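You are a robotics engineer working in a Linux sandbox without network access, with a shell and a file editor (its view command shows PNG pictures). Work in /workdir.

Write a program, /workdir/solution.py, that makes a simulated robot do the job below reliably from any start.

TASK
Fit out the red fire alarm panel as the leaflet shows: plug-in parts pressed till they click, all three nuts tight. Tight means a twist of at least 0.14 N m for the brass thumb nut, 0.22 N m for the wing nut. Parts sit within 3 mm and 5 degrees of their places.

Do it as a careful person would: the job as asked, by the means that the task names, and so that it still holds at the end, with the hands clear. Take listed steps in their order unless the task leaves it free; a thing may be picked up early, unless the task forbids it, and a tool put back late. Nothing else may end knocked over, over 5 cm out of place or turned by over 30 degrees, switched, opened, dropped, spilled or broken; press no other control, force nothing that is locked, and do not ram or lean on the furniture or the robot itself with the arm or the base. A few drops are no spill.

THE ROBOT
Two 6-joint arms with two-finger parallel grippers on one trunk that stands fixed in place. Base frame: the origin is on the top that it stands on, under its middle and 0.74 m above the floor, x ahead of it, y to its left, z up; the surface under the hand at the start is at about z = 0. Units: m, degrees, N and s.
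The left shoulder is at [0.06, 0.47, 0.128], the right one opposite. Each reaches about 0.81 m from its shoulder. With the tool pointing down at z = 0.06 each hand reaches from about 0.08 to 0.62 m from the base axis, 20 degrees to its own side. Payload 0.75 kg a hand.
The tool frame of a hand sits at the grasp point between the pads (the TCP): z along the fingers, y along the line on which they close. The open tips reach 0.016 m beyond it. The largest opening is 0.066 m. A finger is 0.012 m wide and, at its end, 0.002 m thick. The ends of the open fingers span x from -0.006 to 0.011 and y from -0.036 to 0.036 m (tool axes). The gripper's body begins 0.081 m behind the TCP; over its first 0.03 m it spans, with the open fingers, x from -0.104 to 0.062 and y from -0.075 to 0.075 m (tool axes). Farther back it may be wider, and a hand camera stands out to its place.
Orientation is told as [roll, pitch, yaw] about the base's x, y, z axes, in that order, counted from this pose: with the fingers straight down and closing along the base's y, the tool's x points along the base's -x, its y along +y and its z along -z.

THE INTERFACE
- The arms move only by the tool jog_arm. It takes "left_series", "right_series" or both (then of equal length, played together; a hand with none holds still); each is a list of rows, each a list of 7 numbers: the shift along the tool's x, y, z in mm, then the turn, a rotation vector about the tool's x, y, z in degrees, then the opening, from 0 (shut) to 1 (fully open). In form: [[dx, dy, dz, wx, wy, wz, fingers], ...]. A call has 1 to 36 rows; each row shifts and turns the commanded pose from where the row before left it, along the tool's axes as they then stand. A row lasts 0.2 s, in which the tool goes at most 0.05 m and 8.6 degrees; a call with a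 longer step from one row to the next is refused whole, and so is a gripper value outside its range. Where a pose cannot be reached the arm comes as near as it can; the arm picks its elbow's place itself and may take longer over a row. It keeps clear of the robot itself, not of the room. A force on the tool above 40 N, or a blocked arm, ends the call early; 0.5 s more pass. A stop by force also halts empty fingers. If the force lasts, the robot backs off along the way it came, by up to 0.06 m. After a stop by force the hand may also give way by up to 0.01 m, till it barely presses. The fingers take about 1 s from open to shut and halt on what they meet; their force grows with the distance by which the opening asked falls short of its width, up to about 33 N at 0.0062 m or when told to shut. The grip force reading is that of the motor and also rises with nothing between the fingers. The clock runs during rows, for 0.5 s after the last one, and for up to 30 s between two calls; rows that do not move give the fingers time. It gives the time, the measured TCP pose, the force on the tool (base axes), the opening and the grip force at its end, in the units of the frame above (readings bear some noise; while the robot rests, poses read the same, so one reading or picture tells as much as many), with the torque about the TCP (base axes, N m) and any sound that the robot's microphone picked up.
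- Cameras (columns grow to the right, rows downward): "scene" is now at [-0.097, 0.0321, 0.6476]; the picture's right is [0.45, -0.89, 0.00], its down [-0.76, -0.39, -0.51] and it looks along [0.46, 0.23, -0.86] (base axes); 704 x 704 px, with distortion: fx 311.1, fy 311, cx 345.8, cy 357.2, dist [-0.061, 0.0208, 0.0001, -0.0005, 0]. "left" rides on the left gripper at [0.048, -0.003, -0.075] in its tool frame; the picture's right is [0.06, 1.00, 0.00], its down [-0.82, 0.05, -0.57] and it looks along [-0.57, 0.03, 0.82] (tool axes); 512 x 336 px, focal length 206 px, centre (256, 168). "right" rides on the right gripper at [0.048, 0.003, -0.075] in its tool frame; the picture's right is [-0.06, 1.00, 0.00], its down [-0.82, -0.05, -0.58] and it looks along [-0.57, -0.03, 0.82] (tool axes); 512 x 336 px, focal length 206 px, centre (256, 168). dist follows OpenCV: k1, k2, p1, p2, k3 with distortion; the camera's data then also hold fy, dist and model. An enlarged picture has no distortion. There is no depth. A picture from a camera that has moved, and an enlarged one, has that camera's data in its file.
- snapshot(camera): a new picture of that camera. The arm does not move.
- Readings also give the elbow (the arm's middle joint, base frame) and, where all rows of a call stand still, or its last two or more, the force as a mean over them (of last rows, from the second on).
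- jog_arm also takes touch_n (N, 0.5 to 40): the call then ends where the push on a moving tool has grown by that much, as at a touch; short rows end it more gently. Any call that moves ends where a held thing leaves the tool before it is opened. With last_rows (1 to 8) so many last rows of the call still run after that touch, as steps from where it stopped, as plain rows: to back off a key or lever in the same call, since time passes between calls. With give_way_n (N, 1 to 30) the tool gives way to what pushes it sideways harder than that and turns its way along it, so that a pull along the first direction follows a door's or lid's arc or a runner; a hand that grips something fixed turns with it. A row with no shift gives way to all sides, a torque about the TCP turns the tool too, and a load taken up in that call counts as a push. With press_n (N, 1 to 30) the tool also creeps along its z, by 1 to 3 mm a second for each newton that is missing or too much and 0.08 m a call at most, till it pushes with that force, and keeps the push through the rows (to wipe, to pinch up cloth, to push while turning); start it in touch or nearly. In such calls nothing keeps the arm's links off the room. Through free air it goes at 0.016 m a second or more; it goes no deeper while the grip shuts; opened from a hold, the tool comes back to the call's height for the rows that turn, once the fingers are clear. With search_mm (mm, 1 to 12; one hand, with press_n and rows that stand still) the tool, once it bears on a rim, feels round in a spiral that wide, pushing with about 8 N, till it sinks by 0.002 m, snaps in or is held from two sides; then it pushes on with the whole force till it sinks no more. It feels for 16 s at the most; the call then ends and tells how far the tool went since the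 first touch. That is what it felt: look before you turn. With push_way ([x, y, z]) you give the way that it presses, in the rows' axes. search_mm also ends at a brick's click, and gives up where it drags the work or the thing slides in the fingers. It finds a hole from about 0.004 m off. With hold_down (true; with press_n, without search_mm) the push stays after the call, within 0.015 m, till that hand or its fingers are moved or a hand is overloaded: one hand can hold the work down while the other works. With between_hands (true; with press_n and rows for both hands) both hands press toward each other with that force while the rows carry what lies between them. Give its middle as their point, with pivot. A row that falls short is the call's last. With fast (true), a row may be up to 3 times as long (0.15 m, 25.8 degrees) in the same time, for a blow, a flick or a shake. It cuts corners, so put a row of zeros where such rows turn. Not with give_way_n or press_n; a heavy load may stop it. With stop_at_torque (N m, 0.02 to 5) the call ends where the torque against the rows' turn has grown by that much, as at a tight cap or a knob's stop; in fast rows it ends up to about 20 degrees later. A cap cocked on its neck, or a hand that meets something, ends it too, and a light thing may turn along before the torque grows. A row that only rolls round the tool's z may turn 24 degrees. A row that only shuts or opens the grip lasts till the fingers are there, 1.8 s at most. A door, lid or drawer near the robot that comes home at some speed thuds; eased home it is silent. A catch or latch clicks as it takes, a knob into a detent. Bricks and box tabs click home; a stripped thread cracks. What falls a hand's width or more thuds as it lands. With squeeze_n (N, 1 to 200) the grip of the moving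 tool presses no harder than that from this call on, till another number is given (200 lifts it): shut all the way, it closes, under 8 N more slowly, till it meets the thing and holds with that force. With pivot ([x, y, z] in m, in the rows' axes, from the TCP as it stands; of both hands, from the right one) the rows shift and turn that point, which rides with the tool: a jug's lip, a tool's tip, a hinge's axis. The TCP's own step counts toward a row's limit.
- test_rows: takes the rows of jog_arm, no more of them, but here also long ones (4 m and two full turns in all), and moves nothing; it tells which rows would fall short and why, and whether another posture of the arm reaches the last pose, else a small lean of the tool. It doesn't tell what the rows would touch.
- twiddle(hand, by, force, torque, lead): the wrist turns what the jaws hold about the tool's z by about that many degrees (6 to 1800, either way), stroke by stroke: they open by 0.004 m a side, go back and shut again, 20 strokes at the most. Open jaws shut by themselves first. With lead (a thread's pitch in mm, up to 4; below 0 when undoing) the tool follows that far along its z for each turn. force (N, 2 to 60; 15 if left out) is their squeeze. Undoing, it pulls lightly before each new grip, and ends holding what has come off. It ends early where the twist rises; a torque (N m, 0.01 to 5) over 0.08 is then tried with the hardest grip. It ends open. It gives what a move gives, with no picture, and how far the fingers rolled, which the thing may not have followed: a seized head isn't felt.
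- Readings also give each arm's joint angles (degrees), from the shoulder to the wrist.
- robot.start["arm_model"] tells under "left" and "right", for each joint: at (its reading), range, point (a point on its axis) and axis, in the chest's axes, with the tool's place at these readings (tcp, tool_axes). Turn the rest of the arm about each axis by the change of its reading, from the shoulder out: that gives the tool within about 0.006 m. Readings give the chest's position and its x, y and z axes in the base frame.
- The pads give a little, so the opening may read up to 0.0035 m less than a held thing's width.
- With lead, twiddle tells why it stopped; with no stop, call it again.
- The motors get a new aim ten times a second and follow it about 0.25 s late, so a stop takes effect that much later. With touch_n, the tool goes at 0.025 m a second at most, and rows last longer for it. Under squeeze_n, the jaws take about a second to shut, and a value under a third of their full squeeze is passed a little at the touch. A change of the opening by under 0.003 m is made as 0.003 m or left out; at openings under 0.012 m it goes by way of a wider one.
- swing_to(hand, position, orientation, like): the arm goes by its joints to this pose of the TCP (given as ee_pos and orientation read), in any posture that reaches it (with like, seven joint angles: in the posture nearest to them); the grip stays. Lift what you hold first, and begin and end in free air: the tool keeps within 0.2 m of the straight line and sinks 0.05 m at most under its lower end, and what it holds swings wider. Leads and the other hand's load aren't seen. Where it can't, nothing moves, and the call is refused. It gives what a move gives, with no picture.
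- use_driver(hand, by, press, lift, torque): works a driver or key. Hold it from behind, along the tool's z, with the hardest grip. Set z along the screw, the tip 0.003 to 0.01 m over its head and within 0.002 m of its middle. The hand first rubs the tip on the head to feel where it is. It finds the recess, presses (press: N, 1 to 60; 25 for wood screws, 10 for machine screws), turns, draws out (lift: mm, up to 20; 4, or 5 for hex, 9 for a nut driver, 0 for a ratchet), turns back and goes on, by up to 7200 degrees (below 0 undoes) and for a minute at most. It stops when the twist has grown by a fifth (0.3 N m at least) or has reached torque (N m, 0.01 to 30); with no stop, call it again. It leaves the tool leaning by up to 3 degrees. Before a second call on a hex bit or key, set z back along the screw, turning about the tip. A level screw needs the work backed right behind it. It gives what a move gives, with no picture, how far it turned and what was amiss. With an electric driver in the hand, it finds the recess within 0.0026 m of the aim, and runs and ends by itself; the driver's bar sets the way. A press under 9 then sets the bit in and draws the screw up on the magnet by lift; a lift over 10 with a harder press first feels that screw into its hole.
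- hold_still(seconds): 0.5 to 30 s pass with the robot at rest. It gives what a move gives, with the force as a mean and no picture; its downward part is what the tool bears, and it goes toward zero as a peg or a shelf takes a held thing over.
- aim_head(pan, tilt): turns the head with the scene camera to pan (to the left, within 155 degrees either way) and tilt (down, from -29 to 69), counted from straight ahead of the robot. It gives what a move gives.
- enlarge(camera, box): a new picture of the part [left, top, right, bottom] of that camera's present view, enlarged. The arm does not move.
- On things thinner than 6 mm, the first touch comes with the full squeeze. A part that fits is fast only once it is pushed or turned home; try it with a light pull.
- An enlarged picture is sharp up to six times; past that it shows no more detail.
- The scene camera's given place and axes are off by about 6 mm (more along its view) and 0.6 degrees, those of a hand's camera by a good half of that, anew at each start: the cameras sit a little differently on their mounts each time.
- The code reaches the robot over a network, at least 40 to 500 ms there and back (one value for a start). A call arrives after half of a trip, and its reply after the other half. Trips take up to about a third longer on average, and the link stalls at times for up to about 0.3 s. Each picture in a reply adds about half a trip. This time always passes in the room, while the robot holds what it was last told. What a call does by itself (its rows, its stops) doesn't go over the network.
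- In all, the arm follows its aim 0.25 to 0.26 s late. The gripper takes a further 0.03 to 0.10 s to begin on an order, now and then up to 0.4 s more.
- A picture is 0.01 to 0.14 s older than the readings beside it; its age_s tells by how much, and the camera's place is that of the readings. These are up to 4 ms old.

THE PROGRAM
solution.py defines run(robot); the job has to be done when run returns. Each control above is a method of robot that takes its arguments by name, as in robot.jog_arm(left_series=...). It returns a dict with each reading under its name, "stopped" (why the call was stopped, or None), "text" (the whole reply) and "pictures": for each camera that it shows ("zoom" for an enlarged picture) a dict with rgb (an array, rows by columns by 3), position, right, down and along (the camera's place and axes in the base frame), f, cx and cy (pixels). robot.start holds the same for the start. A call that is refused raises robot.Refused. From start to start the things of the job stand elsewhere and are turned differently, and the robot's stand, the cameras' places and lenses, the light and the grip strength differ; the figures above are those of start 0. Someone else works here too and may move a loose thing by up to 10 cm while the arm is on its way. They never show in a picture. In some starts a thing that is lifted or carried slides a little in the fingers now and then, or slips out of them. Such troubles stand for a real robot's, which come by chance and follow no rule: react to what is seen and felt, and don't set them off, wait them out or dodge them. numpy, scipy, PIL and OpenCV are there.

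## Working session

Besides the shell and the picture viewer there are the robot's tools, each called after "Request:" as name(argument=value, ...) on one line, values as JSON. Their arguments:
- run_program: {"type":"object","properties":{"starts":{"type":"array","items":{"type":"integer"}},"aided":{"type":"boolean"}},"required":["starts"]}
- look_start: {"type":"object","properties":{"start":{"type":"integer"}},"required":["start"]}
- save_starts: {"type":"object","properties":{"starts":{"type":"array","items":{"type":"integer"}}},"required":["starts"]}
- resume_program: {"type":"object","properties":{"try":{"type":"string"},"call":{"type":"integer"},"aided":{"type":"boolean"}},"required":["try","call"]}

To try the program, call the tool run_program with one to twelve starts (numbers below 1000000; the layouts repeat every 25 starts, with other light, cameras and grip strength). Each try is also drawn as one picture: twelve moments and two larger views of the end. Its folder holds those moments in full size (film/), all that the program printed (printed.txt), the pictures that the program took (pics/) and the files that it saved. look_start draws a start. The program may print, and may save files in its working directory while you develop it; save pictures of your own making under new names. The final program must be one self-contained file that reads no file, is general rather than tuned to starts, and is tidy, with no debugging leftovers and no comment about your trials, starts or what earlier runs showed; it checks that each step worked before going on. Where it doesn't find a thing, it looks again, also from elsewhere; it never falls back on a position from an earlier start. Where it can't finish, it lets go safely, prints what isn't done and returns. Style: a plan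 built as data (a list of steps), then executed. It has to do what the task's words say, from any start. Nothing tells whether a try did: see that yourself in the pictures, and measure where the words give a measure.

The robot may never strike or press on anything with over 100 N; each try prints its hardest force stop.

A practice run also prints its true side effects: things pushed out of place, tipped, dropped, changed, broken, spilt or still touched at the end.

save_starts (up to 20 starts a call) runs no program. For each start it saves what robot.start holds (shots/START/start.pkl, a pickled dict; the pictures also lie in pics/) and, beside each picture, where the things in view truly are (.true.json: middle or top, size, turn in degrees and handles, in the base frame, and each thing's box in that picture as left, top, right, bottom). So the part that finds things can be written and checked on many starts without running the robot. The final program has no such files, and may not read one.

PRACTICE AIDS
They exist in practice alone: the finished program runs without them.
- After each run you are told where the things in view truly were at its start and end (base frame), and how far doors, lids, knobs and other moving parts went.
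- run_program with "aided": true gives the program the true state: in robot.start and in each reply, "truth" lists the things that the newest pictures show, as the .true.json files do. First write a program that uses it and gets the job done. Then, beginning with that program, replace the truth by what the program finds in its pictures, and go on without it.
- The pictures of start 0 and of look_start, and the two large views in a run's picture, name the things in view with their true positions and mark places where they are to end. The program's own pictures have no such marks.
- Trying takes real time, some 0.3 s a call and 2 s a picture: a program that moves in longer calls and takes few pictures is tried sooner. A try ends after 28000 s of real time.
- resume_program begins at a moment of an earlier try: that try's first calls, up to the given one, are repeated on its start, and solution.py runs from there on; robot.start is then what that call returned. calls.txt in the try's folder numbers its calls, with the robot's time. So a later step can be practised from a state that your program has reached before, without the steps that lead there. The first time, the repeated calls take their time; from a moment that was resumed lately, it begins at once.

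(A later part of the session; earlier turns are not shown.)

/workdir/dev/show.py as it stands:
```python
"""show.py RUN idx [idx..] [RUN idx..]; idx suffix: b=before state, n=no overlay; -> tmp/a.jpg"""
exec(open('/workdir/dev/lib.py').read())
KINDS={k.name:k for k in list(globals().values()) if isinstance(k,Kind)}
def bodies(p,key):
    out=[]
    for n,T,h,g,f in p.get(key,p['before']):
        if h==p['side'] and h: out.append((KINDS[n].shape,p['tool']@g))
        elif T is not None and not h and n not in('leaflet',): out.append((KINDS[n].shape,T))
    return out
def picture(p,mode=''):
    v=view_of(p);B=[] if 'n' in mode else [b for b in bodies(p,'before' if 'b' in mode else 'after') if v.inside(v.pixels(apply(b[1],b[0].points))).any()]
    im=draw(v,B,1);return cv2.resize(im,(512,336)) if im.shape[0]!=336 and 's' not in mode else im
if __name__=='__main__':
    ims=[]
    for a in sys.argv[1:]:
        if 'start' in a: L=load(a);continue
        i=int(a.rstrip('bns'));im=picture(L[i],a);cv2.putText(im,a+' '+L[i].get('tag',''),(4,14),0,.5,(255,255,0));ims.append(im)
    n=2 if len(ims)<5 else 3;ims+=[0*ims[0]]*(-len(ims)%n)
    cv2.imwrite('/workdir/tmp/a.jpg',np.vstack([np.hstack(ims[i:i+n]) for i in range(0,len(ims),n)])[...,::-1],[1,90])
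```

View /workdir/tmp/a.jpg

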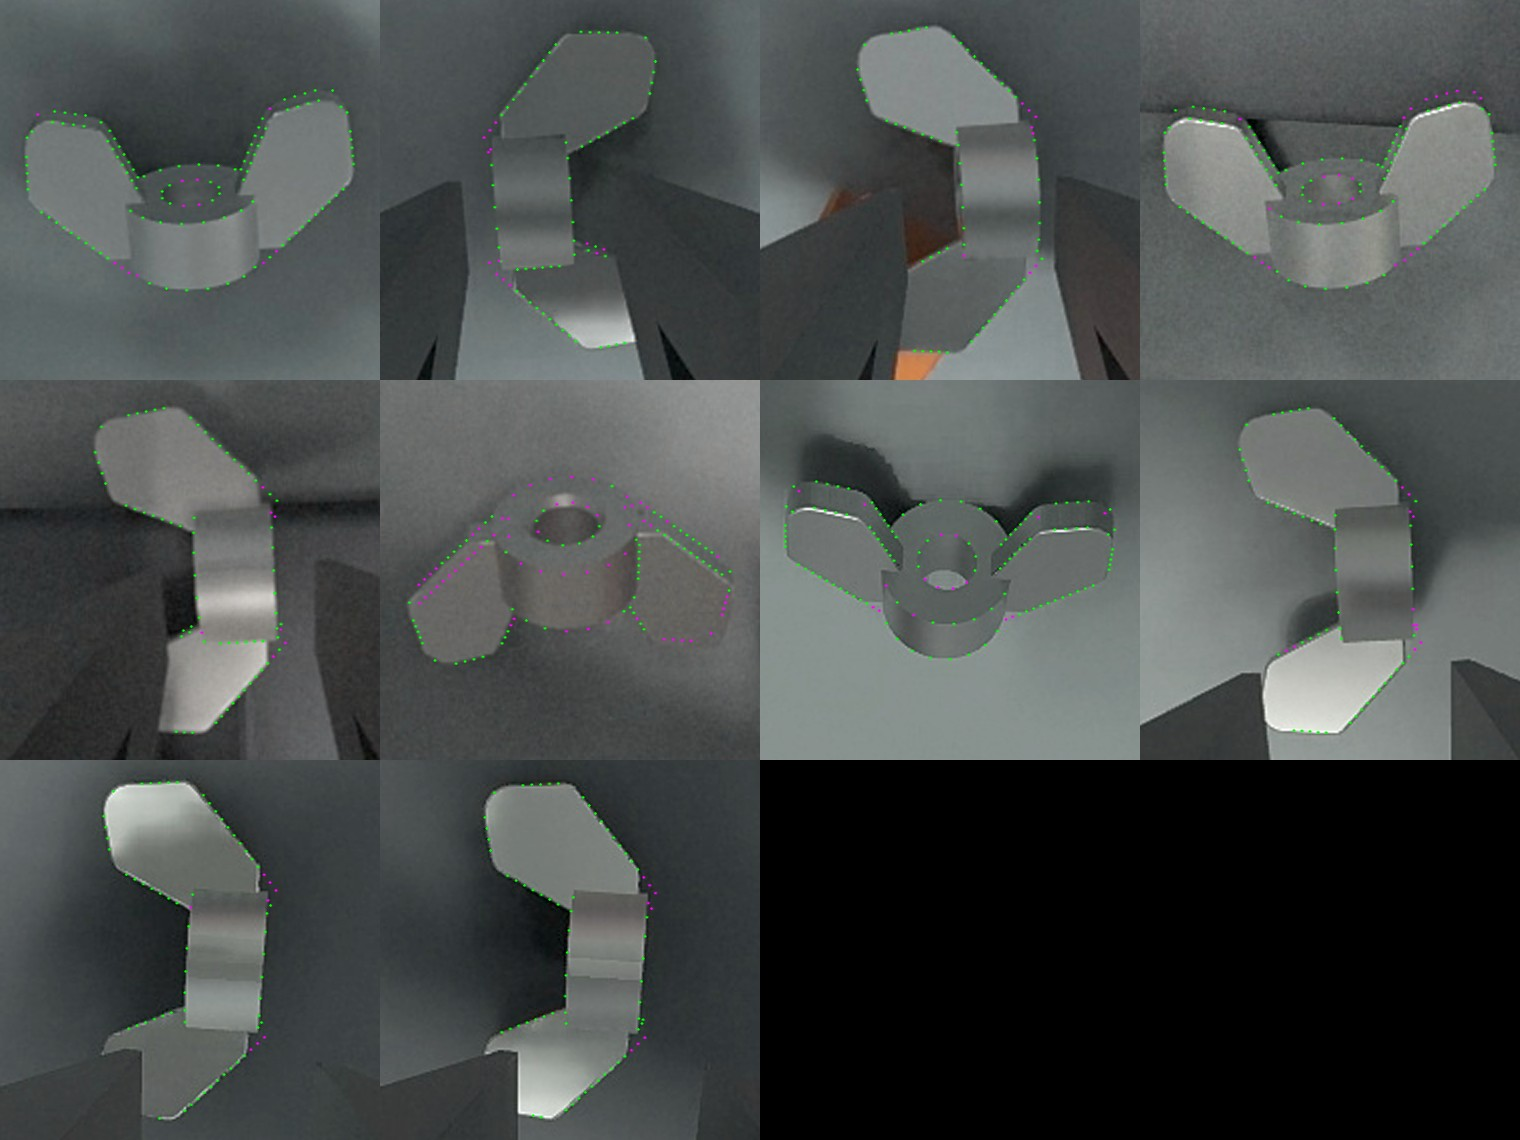

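```bash
cd /workdir && for k in 4 5; do sed -n '/STEP 19/,/TROUBLE/p' runs/015_start$k/trace.txt | cut -c1-150 | grep -v "^ \*" | tail -19; done; python3 dev/show.py 015_start4 113 114 115 116 015_start5 128 131
```

```text
  held #113 [0.42, 0.43, 0.42, 0.41, 0.43] 112 [ 0.8  0.1  0.4  2.1 -0.9 -1.6] o=34.7
 route wing nut rrl cost 10.3 w=36 cpu 45
   798s r n=15 d=[-331.9  227.4    3.2] err=[ 0.1  0.4  0.5 -0.1  0.   0.1] F=[ 5.7 10.4 -1.3]   
  held #114 [0.43, 0.44, 0.44, 0.42, 0.37] 111 [ 0.5  0.2 -0.6  0.9 -0.9 -0.2] o=34.7
   800s r n=4 d=[  0.2   0.3 -37.3] err=[-0.1  1.4 -2.2 -0.3  0.1 -0.1] F=[-0.3  2.4  6. ]   
   802s r n=2 d=[-0.6  0.1 -4.6] err=[-0.7  1.5  1.6  0.2  0.2 -0.2] F=[ 0.   5.2 14.4]   
   grip 43 -> 43.6 0.0 moved [ 1.3 -2.5 -1.9 -0.2 -0.   0.1] 
   804s r n=5 d=[ 0.1 -0.1 40.6] err=[ 0.1 -0.1  0.6 -0.1  0.   0.1] F=[-0.6  0.7 -9.5]   
 route wing nut rl cost 6.4 w=36 cpu 46
   811s r n=26 d=[-13.3   9.6   1.9] err=[ 0.4 -0.8  0.3  0.3  0.4 -0.3] F=[  1.4 -10.7   0.9]   
  sight #115 [0.44, 0.43, 0.44, 0.41] [ 0.2 -3.5 -0.1 -0.  -0.  -4.3] at [ 179.4 -201.9    7.4] low -0.1
   813s r n=4 d=[  0.5  -2.  -28.7] err=[ 0.1 -0.3 -0.1 -0.1 -0.3  0.2] F=[-0.2 -9.   3.9]   
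  sight #116 [0.47, 0.47, 0.48] [ 0.8  0.  -1.5  8.2 -7.   0.3] at [ 180.2 -201.9    5.9] low -1.5
   814s r n=1 d=[-1.1 -0.6 -2. ] err=[ 0.7  0.2 -0.  -0.2  0.5 -0.3] F=[-0.9 10.5 -5. ]   
   815s r n=1 d=[ 0.7 -0.2  1.7] err=[ 0.3  0.5  0.9  0.3 -0.1 -0.1] F=[ 1.5  7.9 -4.3]   
   816s r n=3 d=[  0.2  -0.5 -13.3] err=[ 0.5 -0.1  0.1 -0.  -0.1  0.1] F=[  1.9 -11.9   5.8]   
   grip 0 -> 33.7 31.8 moved [-0.1  0.8 -0.2 -0.2  0.1  0.4] 
   819s r n=5 d=[-1.5 -0.2 23.4] err=[ -1.5  -0.2 -16.6  -0.2   0.1  -0. ] F=[ 0.3 -0.2 -2.2]  stopped in row 3 (right hand): the held thing left the 
TROUBLE the right arm was stopped: stopped in row 3 (right hand): the held thing left the tool; the commanded pose is now the measured one
  held #129 [0.44, 0.44, 0.44, 0.4, 0.44] 110 [ 0.6  0.2 -0.1  0.1  3.2 -0.1] o=34.7
   762s r n=4 d=[  2.6   2.4 -35.9] err=[ 3.1 -1.1 -0.3 -0.   0.1 -0.1] F=[1.7 2.9 6.7]   
   762s r n=1 d=[-1.4  0.2 -0.2] err=[ 1.7 -0.9 -0.2 -0.1  0.  -0.1] F=[1.3 3.3 5.4]   
   763s r n=1 d=[-1.6 -0.  -0.2] err=[ 0.1 -1.  -0.2 -0.1  0.  -0.1] F=[1.  0.8 3.8]   
   765s r n=2 d=[-0.4  1.5 -2.9] err=[-0.4  0.6  4.8  0.3 -0.1  0.1] F=[-1.2 -3.2 16.1]   
   grip 43 -> 42.5 0.1 moved [-0.5 -1.1 -4.6 -0.6  0.3  0. ] 
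   768s r n=5 d=[-0.3 -0.2 39.7] err=[-0.3 -0.2 -0.3 -0.3  0.2  0.3] F=[-0.3 -0.5 -9.4]   
 route wing nut rr cost 6.4 w=36 cpu 70
   776s r n=27 d=[-17.6   0.6   1.1] err=[-1.7 -1.1  0.7  0.5  0.2  0.2] F=[  0.9 -11.4   2.4]   
  sight #130 [0.45, 0.45, 0.45, 0.43] [ 2.1 -1.9 -0.  -0.  -0.  -1.8] at [ 161.7 -161.3    7.5] low -0.0
   778s r n=4 d=[  4.3   1.5 -28. ] err=[0.5 1.8 1.  0.5 0.  0. ] F=[ 1.  -8.9  3.3]   
  sight #131 [0.42, 0.42, 0.41, 0.41] [ 0.1  0.1  0.  -0.   0.   0.1] at [ 161.8 -161.2    7.5] low -0.0
   779s r n=1 d=[ 0.  -1.3 -1.3] err=[ 0.4  0.4 -0.3  0.2  0.2  0.1] F=[-1.1  2.4  4.2]   
   781s r n=3 d=[ -0.1   0.9 -11.3] err=[0.4 1.4 0.1 0.1 0.2 0.3] F=[-0.6  1.9  6. ]   
   782s r n=1 d=[ 0.5 -1.9 -0.8] err=[ 0.9 -0.5 -0.6 -0.1  0.1  0.2] F=[0.6 3.2 4.7]   
   783s r n=1 d=[ 0.1 -1.   0.1] err=[ 1.  -1.5 -0.6 -0.1 -0.  -0.1] F=[  3.5 -10.5   2.3]   
   grip 0 -> 10.2 33.2 moved [-0.1  2.   1.2  0.1 -0.1  0.3] 
   786s r n=5 d=[ 0.8 -1.8 38.2] err=[ 0.8 -1.8 -1.8 -0.2  0.4  0. ] F=[  0.7  -1.5 -10.1]   
TROUBLE the wing nut is not in the fingers
```

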